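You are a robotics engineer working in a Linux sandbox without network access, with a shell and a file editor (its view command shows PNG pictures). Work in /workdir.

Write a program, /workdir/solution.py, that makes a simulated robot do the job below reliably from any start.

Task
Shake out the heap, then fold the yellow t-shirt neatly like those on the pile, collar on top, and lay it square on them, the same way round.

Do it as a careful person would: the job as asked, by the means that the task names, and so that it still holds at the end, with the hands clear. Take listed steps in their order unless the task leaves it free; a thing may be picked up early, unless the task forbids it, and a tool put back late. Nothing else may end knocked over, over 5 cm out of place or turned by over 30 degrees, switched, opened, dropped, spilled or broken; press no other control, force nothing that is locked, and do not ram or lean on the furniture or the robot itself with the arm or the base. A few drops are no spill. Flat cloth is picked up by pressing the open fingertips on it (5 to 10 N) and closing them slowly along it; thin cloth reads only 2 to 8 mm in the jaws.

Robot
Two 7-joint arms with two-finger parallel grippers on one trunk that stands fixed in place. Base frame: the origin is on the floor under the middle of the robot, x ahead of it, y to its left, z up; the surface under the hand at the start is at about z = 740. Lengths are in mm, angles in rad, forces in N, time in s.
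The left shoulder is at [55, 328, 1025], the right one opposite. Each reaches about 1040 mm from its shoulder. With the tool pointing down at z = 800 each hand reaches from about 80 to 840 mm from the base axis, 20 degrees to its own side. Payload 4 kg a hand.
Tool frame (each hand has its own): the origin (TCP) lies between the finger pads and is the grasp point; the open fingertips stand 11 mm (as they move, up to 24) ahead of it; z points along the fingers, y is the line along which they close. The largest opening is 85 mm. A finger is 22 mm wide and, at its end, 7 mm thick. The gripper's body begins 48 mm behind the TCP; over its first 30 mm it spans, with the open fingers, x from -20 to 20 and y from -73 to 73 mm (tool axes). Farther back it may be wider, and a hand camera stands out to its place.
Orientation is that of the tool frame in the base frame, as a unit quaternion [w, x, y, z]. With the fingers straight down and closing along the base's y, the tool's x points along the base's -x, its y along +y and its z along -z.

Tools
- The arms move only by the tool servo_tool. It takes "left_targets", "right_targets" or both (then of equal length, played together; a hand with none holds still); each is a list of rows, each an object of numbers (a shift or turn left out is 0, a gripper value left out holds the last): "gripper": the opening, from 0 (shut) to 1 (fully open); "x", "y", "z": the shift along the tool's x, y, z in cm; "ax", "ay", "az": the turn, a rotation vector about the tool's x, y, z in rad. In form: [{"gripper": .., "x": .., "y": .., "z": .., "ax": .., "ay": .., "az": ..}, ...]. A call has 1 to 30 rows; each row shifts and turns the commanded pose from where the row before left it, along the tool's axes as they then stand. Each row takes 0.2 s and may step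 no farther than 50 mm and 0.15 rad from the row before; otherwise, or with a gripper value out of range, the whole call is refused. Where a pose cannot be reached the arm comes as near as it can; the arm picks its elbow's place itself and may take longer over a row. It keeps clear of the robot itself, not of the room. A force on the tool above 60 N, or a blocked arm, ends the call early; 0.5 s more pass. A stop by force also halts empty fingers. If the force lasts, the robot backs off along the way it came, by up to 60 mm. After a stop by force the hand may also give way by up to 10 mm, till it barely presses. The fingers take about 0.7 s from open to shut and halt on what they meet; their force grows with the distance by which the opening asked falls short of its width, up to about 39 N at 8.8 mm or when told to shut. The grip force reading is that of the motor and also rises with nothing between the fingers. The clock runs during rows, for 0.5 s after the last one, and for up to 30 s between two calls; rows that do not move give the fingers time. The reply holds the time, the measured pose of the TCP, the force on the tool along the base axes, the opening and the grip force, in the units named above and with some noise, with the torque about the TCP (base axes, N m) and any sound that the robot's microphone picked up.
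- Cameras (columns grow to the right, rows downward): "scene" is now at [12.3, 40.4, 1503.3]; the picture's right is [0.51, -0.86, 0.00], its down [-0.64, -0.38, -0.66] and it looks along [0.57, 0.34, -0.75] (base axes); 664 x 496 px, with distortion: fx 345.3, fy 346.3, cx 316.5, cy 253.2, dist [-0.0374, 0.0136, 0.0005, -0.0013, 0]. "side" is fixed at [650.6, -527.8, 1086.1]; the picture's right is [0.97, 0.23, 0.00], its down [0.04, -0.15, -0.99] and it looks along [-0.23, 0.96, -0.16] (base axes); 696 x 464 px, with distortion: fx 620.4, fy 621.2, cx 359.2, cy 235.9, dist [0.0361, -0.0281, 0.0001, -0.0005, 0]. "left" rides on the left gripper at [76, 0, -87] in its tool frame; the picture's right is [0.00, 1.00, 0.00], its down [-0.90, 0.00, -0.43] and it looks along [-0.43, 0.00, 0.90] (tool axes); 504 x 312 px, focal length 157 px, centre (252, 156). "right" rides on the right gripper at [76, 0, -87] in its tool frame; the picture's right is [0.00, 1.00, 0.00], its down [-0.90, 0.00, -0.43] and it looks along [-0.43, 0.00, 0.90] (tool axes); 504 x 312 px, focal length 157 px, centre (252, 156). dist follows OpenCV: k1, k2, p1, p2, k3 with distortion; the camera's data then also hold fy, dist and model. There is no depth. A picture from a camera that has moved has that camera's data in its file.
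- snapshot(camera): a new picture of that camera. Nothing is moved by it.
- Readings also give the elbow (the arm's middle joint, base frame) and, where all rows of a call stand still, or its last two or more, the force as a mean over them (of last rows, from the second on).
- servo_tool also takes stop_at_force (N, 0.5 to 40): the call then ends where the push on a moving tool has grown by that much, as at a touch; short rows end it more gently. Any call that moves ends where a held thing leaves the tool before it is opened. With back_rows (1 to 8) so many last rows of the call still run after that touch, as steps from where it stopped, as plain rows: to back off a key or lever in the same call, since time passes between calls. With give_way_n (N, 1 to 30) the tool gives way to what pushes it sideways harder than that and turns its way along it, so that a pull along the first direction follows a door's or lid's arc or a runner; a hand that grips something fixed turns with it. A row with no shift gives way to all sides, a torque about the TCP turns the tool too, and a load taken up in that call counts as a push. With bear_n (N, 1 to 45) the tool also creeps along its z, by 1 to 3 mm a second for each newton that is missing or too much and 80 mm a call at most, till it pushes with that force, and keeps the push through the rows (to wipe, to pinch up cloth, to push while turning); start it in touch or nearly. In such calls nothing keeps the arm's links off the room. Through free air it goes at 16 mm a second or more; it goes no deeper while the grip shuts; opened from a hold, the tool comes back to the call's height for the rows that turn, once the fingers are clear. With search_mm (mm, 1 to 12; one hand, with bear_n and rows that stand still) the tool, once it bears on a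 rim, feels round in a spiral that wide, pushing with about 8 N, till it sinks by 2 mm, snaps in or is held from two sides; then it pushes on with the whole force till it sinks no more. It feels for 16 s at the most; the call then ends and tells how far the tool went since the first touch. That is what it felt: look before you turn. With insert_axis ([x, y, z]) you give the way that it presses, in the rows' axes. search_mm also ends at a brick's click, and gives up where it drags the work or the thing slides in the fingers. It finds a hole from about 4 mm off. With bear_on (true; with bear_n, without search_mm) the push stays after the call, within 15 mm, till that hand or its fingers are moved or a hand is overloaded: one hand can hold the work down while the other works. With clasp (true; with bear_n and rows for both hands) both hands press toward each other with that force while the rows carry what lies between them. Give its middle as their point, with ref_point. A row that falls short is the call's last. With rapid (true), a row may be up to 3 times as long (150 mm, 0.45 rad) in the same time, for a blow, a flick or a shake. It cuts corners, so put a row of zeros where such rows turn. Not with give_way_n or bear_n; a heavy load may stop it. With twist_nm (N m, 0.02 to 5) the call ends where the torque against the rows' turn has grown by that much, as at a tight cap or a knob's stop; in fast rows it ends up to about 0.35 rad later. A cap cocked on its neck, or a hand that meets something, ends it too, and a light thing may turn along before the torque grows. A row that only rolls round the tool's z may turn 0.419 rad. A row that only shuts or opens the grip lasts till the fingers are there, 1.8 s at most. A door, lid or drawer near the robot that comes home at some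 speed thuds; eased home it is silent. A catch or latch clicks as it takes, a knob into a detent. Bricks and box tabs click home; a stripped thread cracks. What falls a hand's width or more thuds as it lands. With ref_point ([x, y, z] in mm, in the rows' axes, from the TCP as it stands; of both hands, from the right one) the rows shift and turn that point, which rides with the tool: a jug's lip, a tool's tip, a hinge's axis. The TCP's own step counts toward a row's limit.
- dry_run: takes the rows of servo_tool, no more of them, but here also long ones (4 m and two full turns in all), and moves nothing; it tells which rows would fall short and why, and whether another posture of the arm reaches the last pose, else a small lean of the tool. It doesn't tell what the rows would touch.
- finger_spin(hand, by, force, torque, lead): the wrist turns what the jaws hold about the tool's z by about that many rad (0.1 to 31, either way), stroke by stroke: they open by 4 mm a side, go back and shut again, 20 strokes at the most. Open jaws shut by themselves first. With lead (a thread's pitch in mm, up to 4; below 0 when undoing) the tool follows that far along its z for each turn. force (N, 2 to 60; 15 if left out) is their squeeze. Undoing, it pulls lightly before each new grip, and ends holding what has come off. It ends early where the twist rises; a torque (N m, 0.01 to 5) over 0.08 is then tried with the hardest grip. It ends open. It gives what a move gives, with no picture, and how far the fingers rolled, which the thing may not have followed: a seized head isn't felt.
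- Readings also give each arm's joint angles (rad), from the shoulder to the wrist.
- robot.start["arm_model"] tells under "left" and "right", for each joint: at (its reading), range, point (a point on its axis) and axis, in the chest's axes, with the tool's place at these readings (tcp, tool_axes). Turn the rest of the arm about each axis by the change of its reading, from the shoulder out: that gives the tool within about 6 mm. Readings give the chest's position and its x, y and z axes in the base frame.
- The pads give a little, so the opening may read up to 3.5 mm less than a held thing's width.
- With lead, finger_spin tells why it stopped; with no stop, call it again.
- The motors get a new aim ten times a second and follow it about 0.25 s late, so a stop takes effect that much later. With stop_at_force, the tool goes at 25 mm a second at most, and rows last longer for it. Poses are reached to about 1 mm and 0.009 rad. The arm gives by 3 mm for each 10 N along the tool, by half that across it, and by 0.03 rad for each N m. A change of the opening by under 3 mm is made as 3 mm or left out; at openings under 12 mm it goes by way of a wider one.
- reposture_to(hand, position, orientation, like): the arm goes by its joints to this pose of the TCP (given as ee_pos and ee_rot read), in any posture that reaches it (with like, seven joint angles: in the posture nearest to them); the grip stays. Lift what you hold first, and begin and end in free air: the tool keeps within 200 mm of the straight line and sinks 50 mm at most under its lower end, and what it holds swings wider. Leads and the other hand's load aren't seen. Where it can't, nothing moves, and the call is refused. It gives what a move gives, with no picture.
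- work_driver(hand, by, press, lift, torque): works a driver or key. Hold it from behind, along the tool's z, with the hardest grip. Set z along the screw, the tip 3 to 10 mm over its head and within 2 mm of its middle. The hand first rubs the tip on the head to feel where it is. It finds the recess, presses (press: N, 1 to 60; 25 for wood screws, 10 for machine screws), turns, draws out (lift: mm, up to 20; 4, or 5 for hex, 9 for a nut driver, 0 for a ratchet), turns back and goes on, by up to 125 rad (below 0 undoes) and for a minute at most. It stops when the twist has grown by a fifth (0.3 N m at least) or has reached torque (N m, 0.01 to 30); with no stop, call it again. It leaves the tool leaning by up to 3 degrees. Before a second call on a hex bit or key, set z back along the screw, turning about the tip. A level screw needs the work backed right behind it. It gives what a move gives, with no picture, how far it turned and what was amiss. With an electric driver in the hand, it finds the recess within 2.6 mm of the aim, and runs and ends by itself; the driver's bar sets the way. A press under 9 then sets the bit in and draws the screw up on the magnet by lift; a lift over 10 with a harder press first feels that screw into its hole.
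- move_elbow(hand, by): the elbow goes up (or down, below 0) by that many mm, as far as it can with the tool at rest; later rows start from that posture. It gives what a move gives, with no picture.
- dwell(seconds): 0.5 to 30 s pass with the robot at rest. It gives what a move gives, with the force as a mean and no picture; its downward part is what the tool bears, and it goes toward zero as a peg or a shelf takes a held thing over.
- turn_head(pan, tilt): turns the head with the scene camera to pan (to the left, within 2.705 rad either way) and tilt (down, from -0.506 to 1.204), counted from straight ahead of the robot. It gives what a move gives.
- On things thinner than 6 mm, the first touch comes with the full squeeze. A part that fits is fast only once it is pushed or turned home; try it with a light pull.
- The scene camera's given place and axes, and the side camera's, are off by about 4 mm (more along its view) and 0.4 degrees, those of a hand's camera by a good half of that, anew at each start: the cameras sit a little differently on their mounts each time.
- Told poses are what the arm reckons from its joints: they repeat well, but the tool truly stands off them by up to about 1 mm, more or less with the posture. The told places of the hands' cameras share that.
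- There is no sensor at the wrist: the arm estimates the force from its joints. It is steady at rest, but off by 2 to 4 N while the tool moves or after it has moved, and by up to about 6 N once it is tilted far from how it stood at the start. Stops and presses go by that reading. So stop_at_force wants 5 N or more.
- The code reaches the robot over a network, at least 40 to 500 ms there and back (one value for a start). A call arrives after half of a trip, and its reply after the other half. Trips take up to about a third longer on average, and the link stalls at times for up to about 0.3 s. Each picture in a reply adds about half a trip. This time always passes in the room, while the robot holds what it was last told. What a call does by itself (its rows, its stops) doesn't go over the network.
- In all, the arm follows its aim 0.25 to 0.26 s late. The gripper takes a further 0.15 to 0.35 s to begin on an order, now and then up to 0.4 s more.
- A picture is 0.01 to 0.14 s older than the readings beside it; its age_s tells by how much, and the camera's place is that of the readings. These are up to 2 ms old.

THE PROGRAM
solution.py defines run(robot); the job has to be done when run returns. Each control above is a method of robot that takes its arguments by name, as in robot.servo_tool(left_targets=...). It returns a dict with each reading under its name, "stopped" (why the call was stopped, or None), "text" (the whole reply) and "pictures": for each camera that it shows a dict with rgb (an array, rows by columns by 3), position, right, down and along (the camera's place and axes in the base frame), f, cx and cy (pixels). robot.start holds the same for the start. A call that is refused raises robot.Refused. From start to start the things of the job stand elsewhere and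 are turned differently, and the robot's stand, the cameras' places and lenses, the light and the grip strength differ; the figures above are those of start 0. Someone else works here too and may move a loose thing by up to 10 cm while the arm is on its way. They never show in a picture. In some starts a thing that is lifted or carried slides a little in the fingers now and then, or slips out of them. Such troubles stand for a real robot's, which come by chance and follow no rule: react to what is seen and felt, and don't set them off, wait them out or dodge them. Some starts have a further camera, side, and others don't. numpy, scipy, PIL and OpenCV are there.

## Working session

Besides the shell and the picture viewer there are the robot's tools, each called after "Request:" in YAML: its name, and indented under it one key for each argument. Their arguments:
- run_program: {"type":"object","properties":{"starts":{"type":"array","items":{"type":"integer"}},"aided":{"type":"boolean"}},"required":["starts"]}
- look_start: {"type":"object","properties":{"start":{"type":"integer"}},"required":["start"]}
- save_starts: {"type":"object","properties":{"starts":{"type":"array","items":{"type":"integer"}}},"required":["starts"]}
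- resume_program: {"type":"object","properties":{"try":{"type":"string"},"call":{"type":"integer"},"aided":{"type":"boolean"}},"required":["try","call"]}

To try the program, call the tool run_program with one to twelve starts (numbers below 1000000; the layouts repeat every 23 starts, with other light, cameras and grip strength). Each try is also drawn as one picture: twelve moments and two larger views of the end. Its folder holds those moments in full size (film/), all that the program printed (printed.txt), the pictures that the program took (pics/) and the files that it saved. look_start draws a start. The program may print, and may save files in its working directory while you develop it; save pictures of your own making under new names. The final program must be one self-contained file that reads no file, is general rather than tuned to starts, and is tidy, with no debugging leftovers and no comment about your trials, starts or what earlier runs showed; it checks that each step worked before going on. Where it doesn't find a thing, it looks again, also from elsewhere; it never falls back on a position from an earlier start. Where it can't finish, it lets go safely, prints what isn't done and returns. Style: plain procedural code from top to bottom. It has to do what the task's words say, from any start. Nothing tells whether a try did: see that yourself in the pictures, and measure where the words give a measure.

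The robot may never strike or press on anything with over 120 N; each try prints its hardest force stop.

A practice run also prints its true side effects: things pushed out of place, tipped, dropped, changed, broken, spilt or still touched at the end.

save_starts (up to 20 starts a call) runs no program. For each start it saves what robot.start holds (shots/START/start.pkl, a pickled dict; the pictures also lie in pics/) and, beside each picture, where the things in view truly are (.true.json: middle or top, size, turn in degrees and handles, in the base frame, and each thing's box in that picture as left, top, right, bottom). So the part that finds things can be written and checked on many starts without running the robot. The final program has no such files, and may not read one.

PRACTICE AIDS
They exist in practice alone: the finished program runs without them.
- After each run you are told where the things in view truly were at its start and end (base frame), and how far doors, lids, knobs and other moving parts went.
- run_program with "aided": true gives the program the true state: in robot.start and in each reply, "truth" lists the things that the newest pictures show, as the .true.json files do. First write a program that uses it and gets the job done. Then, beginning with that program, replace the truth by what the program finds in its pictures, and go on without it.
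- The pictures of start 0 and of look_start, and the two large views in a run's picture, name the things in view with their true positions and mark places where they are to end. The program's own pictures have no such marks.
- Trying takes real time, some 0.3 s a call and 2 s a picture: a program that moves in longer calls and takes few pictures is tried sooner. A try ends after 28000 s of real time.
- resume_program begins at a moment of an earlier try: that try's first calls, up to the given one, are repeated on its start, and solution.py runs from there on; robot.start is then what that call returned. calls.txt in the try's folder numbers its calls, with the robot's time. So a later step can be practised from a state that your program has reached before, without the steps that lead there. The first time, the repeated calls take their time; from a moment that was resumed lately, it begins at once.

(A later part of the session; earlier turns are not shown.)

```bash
    f=globals()[name]
    def g(*a,**k):
        if enter: print(f"[{now['time_s']:.0f}s {_time.time()-_T0:.0f}r #{len(_LOG)}] {name}",_short(a[1:]))
        if name=="pinch" and "im" in _LAST:
            for e,i,R in a[1].values(): cv2.line(_LAST["im"],_px(e),_px(e+27*i),(255,0,0),2)
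            _img(_LAST["name"])
        r=f(*a,**k)
        if name=="top_view": _LAST["im"]=r.clip(0,255).astype(np.uint8); return r
        if name in("shirt_in","pile_in"):
            if name=="shirt_in":
                for p in r["outline"][::3]: _LAST["im"][_px(p)[::-1]]=(0,0,255)
            _N[0]+=1; _LAST["name"]=f"map{_N[0]:02d}_{now['time_s']:.0f}s_{name[:4]}{len(a[0])}.jpg"; _img(_LAST["name"])
        if name=="pinch": print("     ",{h:(now[h+"_opening"],now[h+"_finger_force"]) for h in a[1]})
        if not enter: print("    ",name,"->",_short(r))
        return r
    globals()[name]=g
for _n in "top_view shirt_in pile_in hem_of flat_frame box_of table_edge taut_half".split(): _trace(_n)
for _n in "learn_room pinch lay_strip spread open_heap lay_by_hem fold_side fold_in_half lay_on_pile check_pile let_go".split(): _trace(_n,True)
class _Stop(BaseException): pass
class _Proxy:
    def __init__(s,r): s.r=r; s.start=r.start; s.Refused=r.Refused; s.last=None
    def __getattr__(s,n):
        def g(**k):
            if now["time_s"]>_LIMIT: raise _Stop()
            r=getattr(s.r,n)(**k)
            _LOG.append((n,k,{a:b for a,b in r.items() if a!="pictures"}))
            ex=[l for l in r["text"].split("\n") if not l.startswith(("left_","right_","chest","head","time_s","taken")) and "allow a turn" not in l]
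            if ex: print("      !",len(_LOG),n,ex)
            if n=="snapshot":
                for t in r.get("truth",[]):
                    if t["name"]=="yellow t-shirt":
                        x=str({a:np.array(t[a]).astype(int).tolist() if a!="lies_open" else t[a] for a in("own_corners","neck","top_z","lies_open")})
                        if x!=s.last: print("      truth",x)
                        s.last=x
            return r
        return g
_run=run
def run(robot):
    p=_Proxy(robot)
    try:
        _run(p)
        if "pile" in room:
            m=room["pile"]["middle"]
            move(p,{"right":[(above(m+[0,230],170),tilted(pointing_down(0.0),[0,-1],0.0))]}); take(p,"right"); park(p)
    except _Stop: print("STOPPED by dev limit")
    finally:
        _pickle.dump(_LOG,open("log.pkl","wb"))
        print("room",_short(room),"max elbow y",max(l[2]["left_elbow"][1] for l in _LOG if "left_elbow" in l[2]),"real",round(_time.time()-_T0))
E
cat > dev/mk.sh <<'E'
#!/bin/bash
cd /workdir; cat dev/src.py $2 > solution.py; sed "s/@LIMIT@/${1:-400}/" dev/dbg.py >> solution.py; python3 -c "import solution"; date
E
chmod +x dev/mk.sh; dev/mk.sh 125; cat > dev/t1.py <<'E'
from util import *
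import src as S, glob
S.room['table']=740
p=load('../runs/006_start0/pics/006_scene.png')
print(S.table_edge(S.top_view([p],0))); S.room['pile']=S.pile_in([p],30.); print(S.room)
S.room['middle']=np.array([540,80])
for f in ['008_start0/pics/049_scene.png','008_start0/pics/068_scene.png','006_start0/pics/006_scene.png']:
    s=S.shirt_in([load('../runs/'+f)]); h=S.hem_of(s); print(s['area'],h,S.flat_frame(s,h),S.emblem_of(s))
S.now.update({'left_ee_pos':[520,240,1220],'right_ee_pos':[520,-140,1220],'left_ee_rot':[0,0,1,0],'right_ee_rot':[0,0,1,0]})
print(S.taut_half(load('../runs/007_start0/pics/031_scene.png')))
E
cd dev; python3 t1.py
```

```text
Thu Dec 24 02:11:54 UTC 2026
236.0
{'table': 740, 'pile': {'middle': array([ 490.14163373, -439.34828615]), 'along': array([ 0.99915663, -0.04106132]), 'length': np.float64(221.68394066757025), 'width': np.float64(193.17057896483624), 'fill': np.float64(0.9431421041207879), 'height': 30.0, 'emblem': array([ 493.28177966, -445.01483051])}}
105980.0 {'middle': array([679.,  54.]), 'up': array([-0.99981031,  0.01947682]), 'half': np.float64(154.02921800749363)} None None
138136.0 {'middle': array([544., 299.]), 'up': array([ 0.07033817, -0.9975232 ]), 'half': np.float64(156.3873396410336)} {'origin': array([547.53693408, 296.03122512]), 'up': array([-0.01267632, -0.99991965]), 'half': np.float64(156.40219769230836), 'length': np.float64(416.60039131899197), 'collar': np.float64(5.0245429718504555), 'sleeves': np.float64(226.04566215910063)} None
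33688.0 None None None
231.66090999840725
```

Request:
run_program:
  starts: [1,2,9,10,12,17]
  aided: true

```text
start 1: the program crashed; ended at 87 s after 37 calls; force stops 0; side effects: none; picture: runs/012_start1/film.png
truly, at the start (base frame, mm): yellow t-shirt middle [614.0, 257.0, 772.0], its own corners (two of the hem, then the upper outer ends) [[620.0, 336.0, 741.0], [618.0, 263.0, 741.0], [509.0, 221.0, 741.0], [698.0, 300.0, 741.0]], the middle of its top edge [580.0, 177.0, 745.0], 21% lying open
truly, at the end (base frame, mm): yellow t-shirt middle [539.0, 45.0, 756.0], its own corners (two of the hem, then the upper outer ends) [[480.0, -124.0, 742.0], [549.0, -18.0, 772.0], [517.0, 288.0, 745.0], [565.0, -160.0, 758.0]], the middle of its top edge [483.0, 55.0, 756.0], 35% lying open
ervo_tool ['left hand out of reach, approached as far as the arm can: row 7 (row 7: the arm would meet the other arm; short by 24.0 mm and 0.035 rad)']
Setback: the left hand fell short of its goal
[85s 209r #36] let_go []
      ! 37 servo_tool ['stops so far: 1', 'stopped in row 6 (left hand): the arm was blocked (hand on the other arm); the commanded pose is now the measured one']
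room {table:739.80, pile:{middle:[ 397.2 -507.6], along:<-103.4>, length:181.00, width:215.33, fill:0.95, height:32.00, emblem:[ 393.1 -505.9]}, middle:[510.   0.]} max elbow y 333.1 real 210
Traceback (most recent call last):
  File "solution.py", line 746, in run
    shirt, frame = shake_out(robot)
                   ~~~~~~~~~^^^^^^^
  File "solution.py", line 641, in shake_out
    open_heap(robot, shirt, round_number)
    ~~~~~~~~~^^^^^^^^^^^^^^^^^^^^^^^^^^^^
  File "solution.py", line 783, in g
    r=f(*a,**k)
  File "solution.py", line 570, in open_heap
    pinch(robot, {hand: corner_spot(hand, corners[round_number % 2])})
    ~~~~~^^^^^^^^^^^^^^^^^^^^^^^^^^^^^^^^^^^^^^^^^^^^^^^^^^^^^^^^^^^^^
  File "solution.py", line 783, in g
    r=f(*a,**k)
  File "solution.py", line 252, in pinch
    move(robot, down)
    ~~~~^^^^^^^^^^^^^
  File "solution.py", line 199, in move
    raise Setback(f"the {hand} hand fell short of its goal")
<run_path>.Setback: the left hand fell short of its goal

During handling of the above exception, another exception occurred:

Traceback (most recent call last):
  File "solution.py", line 817, in run
    _run(p)
    ~~~~^^^
  File "solution.py", line 755, in run
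    let_go(robot)
    ~~~~~~^^^^^^^
  File "solution.py", line 783, in g
    r=f(*a,**k)
  File "solution.py", line 291, in let_go
    move(robot, {hand: [(tip(hand) + 3 * UP, None, 50), (tip(hand) + 6 * UP,), (tip(hand) + 9 * UP,),
    ~~~~^^^^^^^^^^^^^^^^^^^^^^^^^^^^^^^^^^^^^^^^^^^^^^^^^^^^^^^^^^^^^^^^^^^^^^^^^^^^^^^^^^^^^^^^^^^^^
  File "solution.py", line 196, in move
    raise Setback(now["stopped"])
<run_path>.Setback: stopped in row 6 (left hand): the arm was blocked (hand on the other arm); the commanded pose is now the measured one

start 2: the program ran to its end; ended at 113 s after 40 calls; force stops 0; side effects: none; picture: runs/012_start2/film.png
truly, at the start (base frame, mm): yellow t-shirt middle [691.0, 346.0, 772.0], its own corners (two of the hem, then the upper outer ends) [[685.0, 425.0, 741.0], [695.0, 353.0, 741.0], [594.0, 294.0, 741.0], [767.0, 403.0, 741.0]], the middle of its top edge [671.0, 262.0, 745.0], 20% lying open
truly, at the end (base frame, mm): yellow t-shirt middle [592.0, 48.0, 754.0], its own corners (two of the hem, then the upper outer ends) [[614.0, -112.0, 742.0], [606.0, 22.0, 741.0], [602.0, 296.0, 744.0], [591.0, -138.0, 741.0]], the middle of its top edge [492.0, 88.0, 742.0], 41% lying open; folded yellow t-shirt middle [592.0, -463.0, 771.0], turned -96.0 degrees; folded yellow t-shirt middle [602.0, -465.0, 750.0], turned -98.0 degrees
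[18s 13r #3] learn_room []
      truth {'own_corners': [[685, 425, 741], [695, 353, 741], [594, 294, 741], [767, 403, 741]], 'neck': [671, 262, 745], 'top_z': 851, 'lies_open': 0.2}
     table_edge -> 336.00
      ! 7 servo_tool ["stopped in row 8 (right hand): the force on the tool changed by as much as was asked; the commanded pose now lies on the row's line, as far along as the tool got"]
     box_of -> {middle:[ 581.2 -458.2], along:<-6.3>, length:222.20, width:190.84, fill:0.94}
     pile_in -> {middle:[ 581.2 -458.2], along:<-6.3>, length:222.20, width:190.84, fill:0.94, height:30.00, emblem:[ 587.1 -463.8]}
     box_of -> {middle:[ 584.9 -464.7], along:<-5.7>, length:212.56, width:178.72, fill:0.95}
     pile_in -> {middle:[ 584.9 -464.7], along:<-5.7>, length:212.56, width:178.72, fill:0.95, height:34.00, emblem:[ 580.8 -463.5]}
     shirt_in -> patch(area=33176,mid=[693.8 349.7])
     shirt_in -> patch(area=28508,mid=[689.5 345. ])
     hem_of -> None
[48s 38r #20] open_heap [patch(area=28508,mid=[689.5 345. ]), 0]
[48s 38r #20] pinch [{left:[[585.  292.4], <5.1>, arr]}]
      {'left': (2.7, 19.7)}
[55s 59r #22] lay_strip [left]
      ! 25 servo_tool ['left hand out of reach, approached as far as the arm can: row 2 (row 2: the arm would meet the other arm; short by 18.0 mm and 0.017 rad)']
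Setback: the left hand fell short of its goal
[68s 118r #25] let_go []
[71s 130r #26] lay_strip [left]
      truth {'own_corners': [[614, -112, 742], [606, 22, 741], [602, 296, 744], [591, -138, 741]], 'neck': [492, 88, 742], 'top_z': 783, 'lies_open': 0.41}
     shirt_in -> patch(area=57268,mid=[569.6  65.7])
     shirt_in -> patch(area=58448,mid=[579.4  64.8])
     hem_of -> None
[97s 213r #35] open_heap [patch(area=58448,mid=[579.4  64.8]), 0]
[97s 213r #35] pinch [{left:[[ 581.3 -155.2], <75.1>, arr]}]
      ! 36 servo_tool ['left hand out of reach, approached as far as the arm can: row 7 (row 7: the arm would meet the other arm; short by 29.0 mm and 0.087 rad)']
Setback: the left hand fell short of its goal
[101s 215r #36] let_go []
room {table:739.90, pile:{middle:[ 584.9 -464.7], along:<-5.7>, length:212.56, width:178.72, fill:0.95, height:34.00, emblem:[ 580.8 -463.5]}, middle:[591.   0.]} max elbow y 332.0 real 222

start 9: the program ran to its end; ended at 100 s after 40 calls; force stops 0; side effects: none; picture: runs/012_start9/film.png
truly, at the start (base frame, mm): yellow t-shirt middle [585.0, 441.0, 772.0], its own corners (two of the hem, then the upper outer ends) [[554.0, 515.0, 741.0], [586.0, 449.0, 741.0], [508.0, 362.0, 741.0], [639.0, 519.0, 741.0]], the middle of its top edge [591.0, 355.0, 745.0], 20% lying open
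truly, at the end (base frame, mm): yellow t-shirt middle [526.0, 128.0, 755.0], its own corners (two of the hem, then the upper outer ends) [[453.0, -34.0, 742.0], [493.0, 115.0, 744.0], [523.0, 361.0, 743.0], [527.0, -72.0, 741.0]], the middle of its top edge [479.0, 167.0, 742.0], 40% lying open; folded yellow t-shirt middle [450.0, -356.0, 771.0], turned -82.0 degrees; folded yellow t-shirt middle [461.0, -345.0, 750.0], turned -84.0 degrees
[20s 15r #3] learn_room []
      truth {'own_corners': [[554, 515, 741], [586, 449, 741], [508, 362, 741], [639, 519, 741]], 'neck': [591, 355, 745], 'top_z': 851, 'lies_open': 0.2}
     table_edge -> 250.00
      ! 7 servo_tool ["stopped in row 7 (right hand): the force on the tool changed by as much as was asked; the commanded pose now lies on the row's line, as far along as the tool got"]
     box_of -> {middle:[ 453.5 -358.4], along:<7.1>, length:217.19, width:190.28, fill:0.95}
     pile_in -> {middle:[ 453.5 -358.4], along:<7.1>, length:217.19, width:190.28, fill:0.95, height:30.00, emblem:[ 455.1 -363.2]}
     box_of -> {middle:[ 446.9 -349.5], along:<8.7>, length:211.87, width:177.63, fill:0.95}
     pile_in -> {middle:[ 446.9 -349.5], along:<8.7>, length:211.87, width:177.63, fill:0.95, height:38.00, emblem:[ 441.9 -349. ]}
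     shirt_in -> patch(area=31760,mid=[604.2 433.9])
     shirt_in -> patch(area=29296,mid=[599.  443.6])
     hem_of -> None
[42s 37r #20] open_heap [patch(area=29296,mid=[599.  443.6]), 0]
[42s 37r #20] pinch [{left:[[498.8 363.5], <17.6>, arr]}]
      {'left': (2.8, 21.9)}
[48s 59r #22] lay_strip [left]
      ! 25 servo_tool ['left hand out of reach, approached as far as the arm can: row 5 (row 5: the arm would meet the other arm; short by 31.0 mm and 0.017 rad)']
Setback: the left hand fell short of its goal
[60s 119r #25] let_go []
[63s 133r #26] lay_strip [left]
      truth {'own_corners': [[453, -34, 742], [493, 115, 744], [523, 361, 743], [527, -72, 741]], 'neck': [479, 167, 742], 'top_z': 791, 'lies_open': 0.4}
     shirt_in -> patch(area=57284,mid=[533.1 132.5])
     shirt_in -> patch(area=57252,mid=[523.8 146.6])
     hem_of -> None
[87s 210r #35] open_heap [patch(area=57252,mid=[523.8 146.6]), 0]
[87s 210r #35] pinch [{left:[[534.6 -73. ], <83.5>, arr]}]
      ! 36 servo_tool ['left hand out of reach, approached as far as the arm can: row 8 (row 8: the arm would meet the other arm; short by 31.0 mm and 0.105 rad)']
Setback: the left hand fell short of its goal
[90s 211r #36] let_go []
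room {table:739.90, pile:{middle:[ 446.9 -349.5], along:<8.7>, length:211.87, width:177.63, fill:0.95, height:38.00, emblem:[ 441.9 -349. ]}, middle:[510.   70.5]} max elbow y 332.1 real 218

start 10: the program crashed; ended at 91 s after 37 calls; force stops 0; side effects: none; picture: runs/012_start10/film.png
truly, at the start (base frame, mm): yellow t-shirt middle [658.0, 287.0, 772.0], its own corners (two of the hem, then the upper outer ends) [[681.0, 363.0, 741.0], [663.0, 292.0, 741.0], [548.0, 275.0, 741.0], [749.0, 312.0, 741.0]], the middle of its top edge [607.0, 216.0, 745.0], 20% lying open
truly, at the end (base frame, mm): yellow t-shirt middle [545.0, 37.0, 757.0], its own corners (two of the hem, then the upper outer ends) [[484.0, -105.0, 742.0], [570.0, 13.0, 742.0], [550.0, 272.0, 743.0], [537.0, -160.0, 741.0]], the middle of its top edge [535.0, 80.0, 741.0], 35% lying open
servo_tool ['left hand out of reach, approached as far as the arm can: row 7 (row 7: the arm would meet the other arm; short by 30.0 mm and 0.087 rad)']
Setback: the left hand fell short of its goal
[89s 213r #36] let_go []
      ! 37 servo_tool ['stops so far: 1', 'stopped in row 6 (left hand): the arm was blocked (hand on the other arm); the commanded pose is now the measured one']
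room {table:739.70, pile:{middle:[ 561.4 -520.1], along:<-80.5>, length:178.24, width:211.82, fill:0.95, height:38.00, emblem:[ 556.4 -520.1]}, middle:[549.   0.]} max elbow y 333.0 real 215
Traceback (most recent call last):
  File "solution.py", line 746, in run
    shirt, frame = shake_out(robot)
                   ~~~~~~~~~^^^^^^^
  File "solution.py", line 641, in shake_out
    open_heap(robot, shirt, round_number)
    ~~~~~~~~~^^^^^^^^^^^^^^^^^^^^^^^^^^^^
  File "solution.py", line 783, in g
    r=f(*a,**k)
  File "solution.py", line 570, in open_heap
    pinch(robot, {hand: corner_spot(hand, corners[round_number % 2])})
    ~~~~~^^^^^^^^^^^^^^^^^^^^^^^^^^^^^^^^^^^^^^^^^^^^^^^^^^^^^^^^^^^^^
  File "solution.py", line 783, in g
    r=f(*a,**k)
  File "solution.py", line 252, in pinch
    move(robot, down)
    ~~~~^^^^^^^^^^^^^
  File "solution.py", line 199, in move
    raise Setback(f"the {hand} hand fell short of its goal")
<run_path>.Setback: the left hand fell short of its goal

During handling of the above exception, another exception occurred:

Traceback (most recent call last):
  File "solution.py", line 817, in run
    _run(p)
    ~~~~^^^
  File "solution.py", line 755, in run
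    let_go(robot)
    ~~~~~~^^^^^^^
  File "solution.py", line 783, in g
    r=f(*a,**k)
  File "solution.py", line 291, in let_go
    move(robot, {hand: [(tip(hand) + 3 * UP, None, 50), (tip(hand) + 6 * UP,), (tip(hand) + 9 * UP,),
    ~~~~^^^^^^^^^^^^^^^^^^^^^^^^^^^^^^^^^^^^^^^^^^^^^^^^^^^^^^^^^^^^^^^^^^^^^^^^^^^^^^^^^^^^^^^^^^^^^
  File "solution.py", line 196, in move
    raise Setback(now["stopped"])
<run_path>.Setback: stopped in row 6 (left hand): the arm was blocked (hand on the other arm); the commanded pose is now the measured one

start 12: the program crashed; ended at 96 s after 37 calls; force stops 0; side effects: none; picture: runs/012_start12/film.png
truly, at the start (base frame, mm): yellow t-shirt middle [613.0, 267.0, 772.0], its own corners (two of the hem, then the upper outer ends) [[599.0, 345.0, 741.0], [615.0, 274.0, 741.0], [521.0, 206.0, 741.0], [682.0, 331.0, 741.0]], the middle of its top edge [600.0, 181.0, 745.0], 21% lying open
truly, at the end (base frame, mm): yellow t-shirt middle [501.0, 38.0, 756.0], its own corners (two of the hem, then the upper outer ends) [[493.0, -99.0, 742.0], [500.0, -15.0, 750.0], [501.0, 278.0, 743.0], [461.0, -154.0, 741.0]], the middle of its top edge [473.0, 93.0, 742.0], 36% lying open
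 servo_tool ['left hand out of reach, approached as far as the arm can: row 7 (row 7: the arm would meet the other arm; short by 30.0 mm and 0.07 rad)']
Setback: the left hand fell short of its goal
[93s 212r #36] let_go []
      ! 37 servo_tool ['stops so far: 1', 'stopped in row 6 (left hand): the arm was blocked (hand on the other arm); the commanded pose is now the measured one']
room {table:739.90, pile:{middle:[ 443.5 -498.3], along:<-70.2>, length:177.40, width:211.52, fill:0.95, height:38.00, emblem:[ 438.4 -499.5]}, middle:[510.   0.]} max elbow y 333.0 real 214
Traceback (most recent call last):
  File "solution.py", line 746, in run
    shirt, frame = shake_out(robot)
                   ~~~~~~~~~^^^^^^^
  File "solution.py", line 641, in shake_out
    open_heap(robot, shirt, round_number)
    ~~~~~~~~~^^^^^^^^^^^^^^^^^^^^^^^^^^^^
  File "solution.py", line 783, in g
    r=f(*a,**k)
  File "solution.py", line 570, in open_heap
    pinch(robot, {hand: corner_spot(hand, corners[round_number % 2])})
    ~~~~~^^^^^^^^^^^^^^^^^^^^^^^^^^^^^^^^^^^^^^^^^^^^^^^^^^^^^^^^^^^^^
  File "solution.py", line 783, in g
    r=f(*a,**k)
  File "solution.py", line 252, in pinch
    move(robot, down)
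    ~~~~^^^^^^^^^^^^^
  File "solution.py", line 199, in move
    raise Setback(f"the {hand} hand fell short of its goal")
<run_path>.Setback: the left hand fell short of its goal

During handling of the above exception, another exception occurred:

Traceback (most recent call last):
  File "solution.py", line 817, in run
    _run(p)
    ~~~~^^^
  File "solution.py", line 755, in run
    let_go(robot)
    ~~~~~~^^^^^^^
  File "solution.py", line 783, in g
    r=f(*a,**k)
  File "solution.py", line 291, in let_go
    move(robot, {hand: [(tip(hand) + 3 * UP, None, 50), (tip(hand) + 6 * UP,), (tip(hand) + 9 * UP,),
    ~~~~^^^^^^^^^^^^^^^^^^^^^^^^^^^^^^^^^^^^^^^^^^^^^^^^^^^^^^^^^^^^^^^^^^^^^^^^^^^^^^^^^^^^^^^^^^^^^
  File "solution.py", line 196, in move
    raise Setback(now["stopped"])
<run_path>.Setback: stopped in row 6 (left hand): the arm was blocked (hand on the other arm); the commanded pose is now the measured one

start 17: the program crashed; ended at 84 s after 37 calls; force stops 0; side effects: none; picture: runs/012_start17/film.png
truly, at the start (base frame, mm): yellow t-shirt middle [570.0, 289.0, 772.0], its own corners (two of the hem, then the upper outer ends) [[599.0, 363.0, 741.0], [576.0, 294.0, 741.0], [460.0, 285.0, 741.0], [663.0, 308.0, 741.0]], the middle of its top edge [515.0, 223.0, 745.0], 20% lying open
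truly, at the end (base frame, mm): yellow t-shirt middle [511.0, 88.0, 755.0], its own corners (two of the hem, then the upper outer ends) [[484.0, -114.0, 742.0], [552.0, 30.0, 746.0], [438.0, 298.0, 751.0], [538.0, -66.0, 741.0]], the middle of its top edge [470.0, 50.0, 775.0], 35% lying open
6 servo_tool ['left hand out of reach, approached as far as the arm can: row 8 (row 8: the arm would meet the other arm; short by 24.0 mm and 0.087 rad)']
Setback: the left hand fell short of its goal
[82s 207r #36] let_go []
      ! 37 servo_tool ['stops so far: 1', 'stopped in row 6 (left hand): the arm was blocked (hand on the other arm); the commanded pose is now the measured one']
room {table:739.30, pile:{middle:[ 398.7 -478.3], along:<-17.1>, length:212.28, width:178.61, fill:0.95, height:34.00, emblem:[ 395. -476.]}, middle:[510.   0.]} max elbow y 331.9 real 209
Traceback (most recent call last):
  File "solution.py", line 746, in run
    shirt, frame = shake_out(robot)
                   ~~~~~~~~~^^^^^^^
  File "solution.py", line 641, in shake_out
    open_heap(robot, shirt, round_number)
    ~~~~~~~~~^^^^^^^^^^^^^^^^^^^^^^^^^^^^
  File "solution.py", line 783, in g
    r=f(*a,**k)
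  File "solution.py", line 570, in open_heap
    pinch(robot, {hand: corner_spot(hand, corners[round_number % 2])})
    ~~~~~^^^^^^^^^^^^^^^^^^^^^^^^^^^^^^^^^^^^^^^^^^^^^^^^^^^^^^^^^^^^^
  File "solution.py", line 783, in g
    r=f(*a,**k)
  File "solution.py", line 252, in pinch
    move(robot, down)
    ~~~~^^^^^^^^^^^^^
  File "solution.py", line 199, in move
    raise Setback(f"the {hand} hand fell short of its goal")
<run_path>.Setback: the left hand fell short of its goal

During handling of the above exception, another exception occurred:

Traceback (most recent call last):
  File "solution.py", line 817, in run
    _run(p)
    ~~~~^^^
  File "solution.py", line 755, in run
    let_go(robot)
    ~~~~~~^^^^^^^
  File "solution.py", line 783, in g
    r=f(*a,**k)
  File "solution.py", line 291, in let_go
    move(robot, {hand: [(tip(hand) + 3 * UP, None, 50), (tip(hand) + 6 * UP,), (tip(hand) + 9 * UP,),
    ~~~~^^^^^^^^^^^^^^^^^^^^^^^^^^^^^^^^^^^^^^^^^^^^^^^^^^^^^^^^^^^^^^^^^^^^^^^^^^^^^^^^^^^^^^^^^^^^^
  File "solution.py", line 196, in move
    raise Setback(now["stopped"])
<run_path>.Setback: stopped in row 6 (left hand): the arm was blocked (hand on the other arm); the commanded pose is now the measured one
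```

```bash
cd /workdir; ls runs/012_start1
```

```text
calls.txt
film
film.png
log.pkl
map01_28s_pile1.jpg
map02_32s_pile1.jpg
map03_34s_shir1.jpg
map04_37s_shir3.jpg
map05_79s_shir1.jpg
map06_82s_shir3.jpg
pics
printed.txt
solution.py
```

```bash
cd /workdir/dev; wc -l src.py dbg.py; sed -n 1,400p src.py
```

```text
  755 src.py
   69 dbg.py
  824 total
"""Shake out a heaped t-shirt, fold it like those on the pile and lay it on them.

Lengths are in mm, angles in rad. A waypoint is (fingertip point, tool rotation, opening);
None, or an entry left out, keeps what was there before.
"""
import cv2
import numpy as np
from scipy import ndimage
from scipy.spatial.transform import Rotation

PI = np.pi
HANDS = ("left", "right")
SIDE = {"left": 1, "right": -1}
OTHER = {"left": "right", "right": "left"}
UP = np.array([0.0, 0.0, 1.0])

# The robot.
SHOULDER = {"left": np.array([60.0, 330.0, 1025.0]), "right": np.array([60.0, -330.0, 1025.0])}
UPPER_ARM, FOREARM, WRIST_TO_TIP = 421.0, 314.0, 334.0
TCP_TO_TIP = 24.0
FULL_OPENING = 85.0
EMPTY_OPENING = 0.7
CAMERA_OUT, CAMERA_BACK = 76.0, 111.0
FINGER_ROW = 165

# The garment, lying flat, and how much of an edge the jaws take.
HEM_WIDTH, SHIRT_LENGTH, SLEEVE_SPAN = 315.0, 425.0, 470.0
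BITE = 27.0

# The map onto which pictures are laid.
CELL = 2.0
GRID = np.stack(np.meshgrid(np.arange(100, 1100, CELL), np.arange(-900, 700, CELL), indexing="ij"), -1)

now = {}
room = {}


class Setback(Exception):
    """A step did not work; the shirt has to be looked at anew."""


class Missed(Setback):
    """The fingers closed on nothing."""


# ---------------------------------------------------------------- geometry

def unit(v):
    return np.asarray(v, float) / max(np.linalg.norm(v), 1e-9)


def heading(angle):
    return np.array([np.cos(angle), np.sin(angle)])


def angle_of(v):
    return float(np.arctan2(v[1], v[0]))


def wrap(angle):
    return (angle + PI) % (2 * PI) - PI


def left_of(v):
    return np.array([-v[1], v[0]])


def above(xy, height):
    return np.array([xy[0], xy[1], room["table"] + height])


def turned(rotvec):
    return Rotation.from_rotvec(rotvec).as_matrix()


def pointing_down(yaw):
    """Fingers straight down, the camera side of the hand toward yaw."""
    c, s = np.cos(yaw), np.sin(yaw)
    return np.array([[c, s, 0.0], [s, -c, 0.0], [0.0, 0.0, -1.0]])


def tilted(R, toward, angle):
    """R with the fingertips swung toward a level direction."""
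    return turned(angle * np.array([toward[1], -toward[0], 0.0])) @ R


def finger_drop(R, opening):
    """How far the lowest finger corner stands under the point where the shut tips meet."""
    retreat = 56.7 - np.sqrt(57.0 ** 2 - (opening / 2 - 6) ** 2)
    return (opening / 2 + 7) * abs(R[2, 1]) + 11 * abs(R[2, 0]) - retreat * abs(R[2, 2])


def reach_fault(hand, point, R):
    """1 where the wrist would be too far out or bent too much, -1 where too near, else 0."""
    wrist = point - SHOULDER[hand] - WRIST_TO_TIP * R[:, 2]
    span, level = np.linalg.norm(wrist), np.linalg.norm(wrist[:2])
    if span > 712:
        return 1
    if span < 290:
        return -1
    pitch = np.arctan2(level, wrist[2]) + np.arccos((FOREARM ** 2 + span ** 2 - UPPER_ARM ** 2) / (2 * FOREARM * span))
    forearm = np.append(np.sin(pitch) * unit(wrist[:2]), np.cos(pitch))
    return int(forearm @ R[:, 2] < np.cos(1.85))


def within_reach(hand, point, R):
    """R, leant no more than the arm needs to bring the fingertips to point."""
    fault = reach_fault(hand, point, R)
    if not fault:
        return R
    outward = unit(point - SHOULDER[hand])
    axis = unit(np.cross(R[:, 2], outward))
    bad, good = 0.0, np.arccos(R[:, 2] @ outward) if fault > 0 else -1.0
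    for _ in range(10):
        lean = (bad + good) / 2
        if reach_fault(hand, point, turned(axis * lean) @ R) == fault:
            bad = lean
        else:
            good = lean
    return turned(axis * good) @ R


# ---------------------------------------------------------------- moving

def rotation(hand):
    w, x, y, z = now[hand + "_ee_rot"]
    return Rotation.from_quat([x, y, z, w]).as_matrix()


def tip(hand):
    return np.array(now[hand + "_ee_pos"], float) + TCP_TO_TIP * rotation(hand)[:, 2]


def holds(hand):
    return EMPTY_OPENING < now[hand + "_opening"] < 17


def step_between(a, b):
    """Shift of the TCP and turn from pose a to pose b, in the tool axes of a."""
    shift = (b[0] - TCP_TO_TIP * b[1][:, 2]) - (a[0] - TCP_TO_TIP * a[1][:, 2])
    return a[1].T @ shift, Rotation.from_matrix(a[1].T @ b[1]).as_rotvec()


def leg_poses(hand, start, waypoint, count):
    point, R, opening = (tuple(waypoint) + (None, None, None))[:3]
    point = start[0] if point is None else np.asarray(point, float)
    R = within_reach(hand, point, start[1] if R is None else R)
    turn = Rotation.from_matrix(start[1].T @ R).as_rotvec()
    poses = []
    for part in np.arange(1, count + 1) / count:
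        between = start[0] + part * (point - start[0])
        poses.append((between, within_reach(hand, between, start[1] @ turned(part * turn)), opening))
    return poses


def plan(ways, step, turn):
    """Cut the hands' waypoints into equally many poses, no more than step and turn apart."""
    paths = {hand: [(tip(hand), rotation(hand), None)] for hand in ways}
    for waypoints in zip(*ways.values()):
        count = 1
        while True:
            legs = {hand: leg_poses(hand, paths[hand][-1], w, count) for hand, w in zip(ways, waypoints)}
            steps = [step_between(a, b) for hand, leg in legs.items() for a, b in zip(paths[hand][-1:] + leg, leg)]
            excess = max(max(np.linalg.norm(s) / step, np.linalg.norm(t) / turn) for s, t in steps)
            if excess <= 1:
                break
            if count > 200:
                raise Setback("there is no smooth way for the arms")
            count = max(count + 1, int(count * min(excess, 3)))
        for hand, leg in legs.items():
            paths[hand] += leg
    return {hand: path[1:] for hand, path in paths.items()}


def rows_for(hand, poses):
    rows, last = [], (tip(hand), rotation(hand))
    for pose in poses:
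        shift, turn = step_between(last, pose)
        row = dict(zip(("x", "y", "z", "ax", "ay", "az"), map(float, np.append(shift / 10, turn))))
        if pose[2] is not None:
            row["gripper"] = float(pose[2] / FULL_OPENING)
        rows.append(row)
        last = pose
    return rows


def move(robot, ways, step=45.0, turn=0.13, **options):
    """Take the hands through their waypoints together, and check that they got there."""
    paths = plan(ways, step, turn)
    for first in range(0, max(map(len, paths.values())), 30):
        part = {hand: path[first:first + 30] for hand, path in paths.items()}
        now.update(robot.servo_tool(**{hand + "_targets": rows_for(hand, part[hand]) for hand in part}, **options))
        if now["stopped"] and "stop_at_force" in options:
            return
        if now["stopped"]:
            raise Setback(now["stopped"])
        for hand in part:
            if np.linalg.norm(tip(hand) - part[hand][-1][0]) > 20:
                raise Setback(f"the {hand} hand fell short of its goal")


def settle_arm(robot, hand, point):
    """Go by the joints to point, with the elbow up and the camera side of the hand inward."""
    yaw = -SIDE[hand] * PI / 2
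    swing = -SIDE[hand] * angle_of(point - SHOULDER[hand])
    x, y, z, w = Rotation.from_matrix(pointing_down(yaw)).as_quat()
    now.update(robot.reposture_to(hand=hand, position=(point + TCP_TO_TIP * UP).tolist(), orientation=[w, x, y, z],
                                  like=[swing + 0.2, 0.2, 0.2, 1.6, 0.0, 1.4, PI / 2 - swing]))


def park(robot):
    """Take both hands out of the head camera's view of the table."""
    move(robot, {hand: [([380, y, 1060], pointing_down(-SIDE[hand] * PI / 2))] for hand, y in zip(HANDS, (300, -380))})


def pair_way(stations, half, grips):
    """Waypoints of two hands that hold an edge between them.

    A station is (middle xy, height, the direction that the pair faces, tilt of the fingers
    toward it); grips are the hands' rotations for a pair that faces along x.
    """
    ways = {hand: [] for hand in HANDS}
    for middle, height, facing, tilt in stations:
        for hand in HANDS:
            point = above(middle + SIDE[hand] * half * left_of(heading(facing)), height)
            ways[hand].append((point, tilted(turned(facing * UP) @ grips[hand], heading(facing), tilt)))
    return ways


def pair_now():
    """Middle, half distance and facing of the two hands."""
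    across = (tip("left") - tip("right"))[:2]
    return (tip("left") + tip("right"))[:2] / 2, np.linalg.norm(across) / 2, wrap(angle_of(across) - PI / 2)


def pinch(robot, spots, layers=2, bite=BITE):
    """Pinch up edges of the cloth; spots gives each hand (point of the edge, way into the cloth, rotation).

    One finger presses on the cloth and stays there, the other comes along the table toward it.
    """
    opening = bite + 19
    down, shut = {}, {}
    for hand, (edge, inward, R) in spots.items():
        R = within_reach(hand, above(edge - 10 * inward, 0), R)
        start = above(edge + (bite - opening / 2) * inward, 0.35 * layers)
        travel = np.append(inward, 0) * opening / 2
        low = start + finger_drop(R, opening) * UP
        down[hand] = [(low + gap * UP, R, opening) for gap in (70, 14, 4, 0)]
        shut[hand] = [(start + gone * travel + finger_drop(R, (1 - gone) * opening) * UP, R, left * opening)
                      for left, gone in ((0.75, 0.1), (0.5, 0.25), (0.28, 0.48), (0, 0.7), (0, 0.9), (0, 1))]
        shut[hand] += [(shut[hand][-1][0] + gap * UP,) for gap in (2, 12)]
    move(robot, down)
    move(robot, shut)
    if not all(holds(hand) for hand in spots):
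        release(robot, {hand: -spots[hand][1] for hand in spots})
        raise Missed("the fingers did not get hold of the cloth")


def release(robot, outward, stroke=35.0):
    """Open the fingers, stroke the edge that they held flat, and lift them."""
    ways = {}
    for hand, way in outward.items():
        here, way = tip(hand), np.append(way, 0)
        ways[hand] = [(here + 2 * way, None, 20), (here + 4 * way,), (here + 6 * way,), (here + stroke / 2 * way + 2 * UP,),
                      (here + stroke * way + 6 * UP,), (here + (stroke + 5) * way + 85 * UP,)]
    move(robot, ways)


def shake(robot, hands, across):
    """Jerk the hanging shirt up and down, then to and fro."""
    sideways = 45 * np.append(across, 0)
    offsets = [-90 * UP, 0 * UP] * 2 + [sideways, -sideways, sideways, 0 * UP]
    move(robot, {hand: [(tip(hand) + offset, rotation(hand)) for offset in offsets for _ in range(2)] for hand in hands},
         step=140, turn=0.42, rapid=True)


def let_go(robot):
    """Put down on the table whatever is held, and lift the open hands."""
    holding = [hand for hand in HANDS if holds(hand)]
    if len(holding) == 1:
        hand, idle = holding[0], OTHER[holding[0]]
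        aside = above([tip(idle)[0], tip(idle)[1] + 60 * SIDE[idle]], max(tip(idle)[2] - room["table"], 150))
        aside[1] = min(aside[1], 340)
        move(robot, {idle: [(aside, None, 40), ([380, 340 * SIDE[idle], 1060], pointing_down(-SIDE[idle] * PI / 2))]})
        lay_strip(robot, hand)
    elif holding:
        middle, half, facing = pair_now()
        shift = np.append(room["middle"] - middle, 0)
        move(robot, {hand: [(above(tip(hand), 300),), (above(tip(hand) + shift, 300),), (above(tip(hand) + shift, 40),)]
                     for hand in HANDS})
    move(robot, {hand: [(tip(hand) + 3 * UP, None, 50), (tip(hand) + 6 * UP,), (tip(hand) + 9 * UP,),
                        (above(tip(hand), 250),)] for hand in HANDS})


# ---------------------------------------------------------------- seeing

def pixels_of(picture, points):
    ray = points - np.asarray(picture["position"])
    depth = np.maximum(ray @ np.asarray(picture["along"]), 1e-3)
    x, y = ray @ np.asarray(picture["right"]) / depth, ray @ np.asarray(picture["down"]) / depth
    if picture.get("dist") is not None:
        k1, k2, p1, p2, k3 = picture["dist"]
        r = np.minimum(x * x + y * y, 3)
        scale = 1 + k1 * r + k2 * r ** 2 + k3 * r ** 3
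        x, y = x * scale + 2 * p1 * x * y + p2 * (r + 2 * x * x), y * scale + p1 * (r + 2 * y * y) + 2 * p2 * x * y
    return picture["f"] * x + picture["cx"], picture.get("fy", picture["f"]) * y + picture["cy"]


def take(robot, camera):
    picture = dict(robot.snapshot(camera=camera)["pictures"][camera])
    picture["rgb"] = np.ascontiguousarray(picture["rgb"][:FINGER_ROW] if camera in HANDS else picture["rgb"])
    return picture


def top_view(pictures, height):
    """The pictures laid on a level plane, each cell from the nearest camera that sees it."""
    points = np.dstack([GRID, np.full(GRID.shape[:2], room["table"] + height)])
    colours, nearest = np.zeros(points.shape, np.float32), np.full(GRID.shape[:2], np.inf)
    for picture in pictures:
        col, row = (np.clip(a, -9, 9999).astype(np.float32) for a in pixels_of(picture, points))
        rows, cols = picture["rgb"].shape[:2]
        distance = np.linalg.norm(points - picture["position"], axis=2)
        better = (col > 1) & (col < cols - 2) & (row > 1) & (row < rows - 2) & (distance < nearest)
        colours[better] = cv2.remap(picture["rgb"].astype(np.float32), col - 0.5, row - 0.5, cv2.INTER_LINEAR)[better]
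        nearest[better] = distance[better]
    return colours


def yellow_in(colours):
    colours = cv2.GaussianBlur(colours, (0, 0), 0.8)
    red, green, blue = np.moveaxis(colours, 2, 0)
    yellow = (np.minimum(red, green) - blue > 0.15 * (red + green + blue + 15)) & (red > 0.85 * green)
    return ndimage.binary_opening(yellow, iterations=2)


def patches_in(yellow):
    """The yellow patches, largest first, with their cells, outline and the print that they enclose."""
    labels, _ = ndimage.label(ndimage.binary_fill_holes(ndimage.binary_closing(yellow, iterations=2)))
    patches = []
    for label in np.flatnonzero(np.bincount(labels.ravel())[1:] * CELL ** 2 > 2500) + 1:
        mask = labels == label
        rim = max(cv2.findContours(mask.astype(np.uint8), cv2.RETR_EXTERNAL, cv2.CHAIN_APPROX_NONE)[0], key=len)[:, 0]
        cells = GRID[mask]
        patches.append({"mask": mask, "cells": cells, "outline": GRID[rim[:, 1], rim[:, 0]], "print": mask & ~yellow,
                        "area": len(cells) * CELL ** 2, "middle": cells.mean(0)})
    return sorted(patches, key=lambda patch: -patch["area"])


def covered(patch, points):
    """The share of points that lie on the patch."""
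    index = np.round((points.reshape(-1, 2) - GRID[0, 0]) / CELL).astype(int)
    index = np.clip(index, 0, np.array(GRID.shape[:2]) - 1)
    return patch["mask"][index[:, 0], index[:, 1]].mean()


def emblem_of(patch):
    """Middle of the emblem on the chest, or None where it doesn't show."""
    solid = ndimage.binary_opening(ndimage.binary_fill_holes(ndimage.binary_closing(patch["print"])), iterations=9)
    return GRID[solid].mean(0) if solid.sum() * CELL ** 2 > 1200 else None


def box_of(patch, roughly):
    """The rectangle round a patch; its "along" is the axis nearest to roughly."""
    turn = np.radians(cv2.minAreaRect(patch["outline"].astype(np.float32))[2])
    along = max((heading(turn + k * PI / 2) for k in range(4)), key=lambda axis: axis @ roughly)
    axes = np.array([along, left_of(along)])
    low, high = np.percentile(patch["cells"] @ axes.T, [0.2, 99.8], axis=0)
    length, width = high - low + CELL
    return {"middle": (low + high) / 2 @ axes, "along": along, "length": length, "width": width,
            "fill": patch["area"] / (length * width)}


def look_down(robot, spots, height=370.0):
    """Pictures from the hand cameras, each held over its spot."""
    ways = {}
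    for hand, (x, y) in spots.items():
        point = above([np.clip(x, 330, 650), min(y + SIDE[hand] * CAMERA_OUT, 360)], height - CAMERA_BACK)
        ways[hand] = [(point, pointing_down(-SIDE[hand] * PI / 2))]
    move(robot, ways)
    return [take(robot, hand) for hand in spots]


def shirt_in(pictures, height=4.0):
    """The largest yellow patch that is not the pile."""
    yellow, pile = yellow_in(top_view(pictures, height)), room["pile"]
    corners = np.array([pile["middle"] + a * (pile["length"] / 2 + 25) * pile["along"]
                        + b * (pile["width"] / 2 + 25) * left_of(pile["along"]) for a in (-1, 1) for b in (-1, 1)])
    free = np.ones(yellow.shape, np.uint8)
    for picture in pictures:
        eye = np.asarray(picture["position"])
        stretch = (eye[2] - room["table"]) / (eye[2] - room["table"] - pile["height"])
        shadow = (np.vstack([corners, eye[:2] + stretch * (corners - eye[:2])]) - GRID[0, 0]) / CELL
        cv2.fillConvexPoly(free, cv2.convexHull(shadow[:, ::-1].astype(np.int32)), 0)
    patches = patches_in(yellow & (free > 0))
    if not patches:
        raise Setback("the shirt is not to be seen")
    return patches[0]


def survey(robot, around, height=4.0, also=()):
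```

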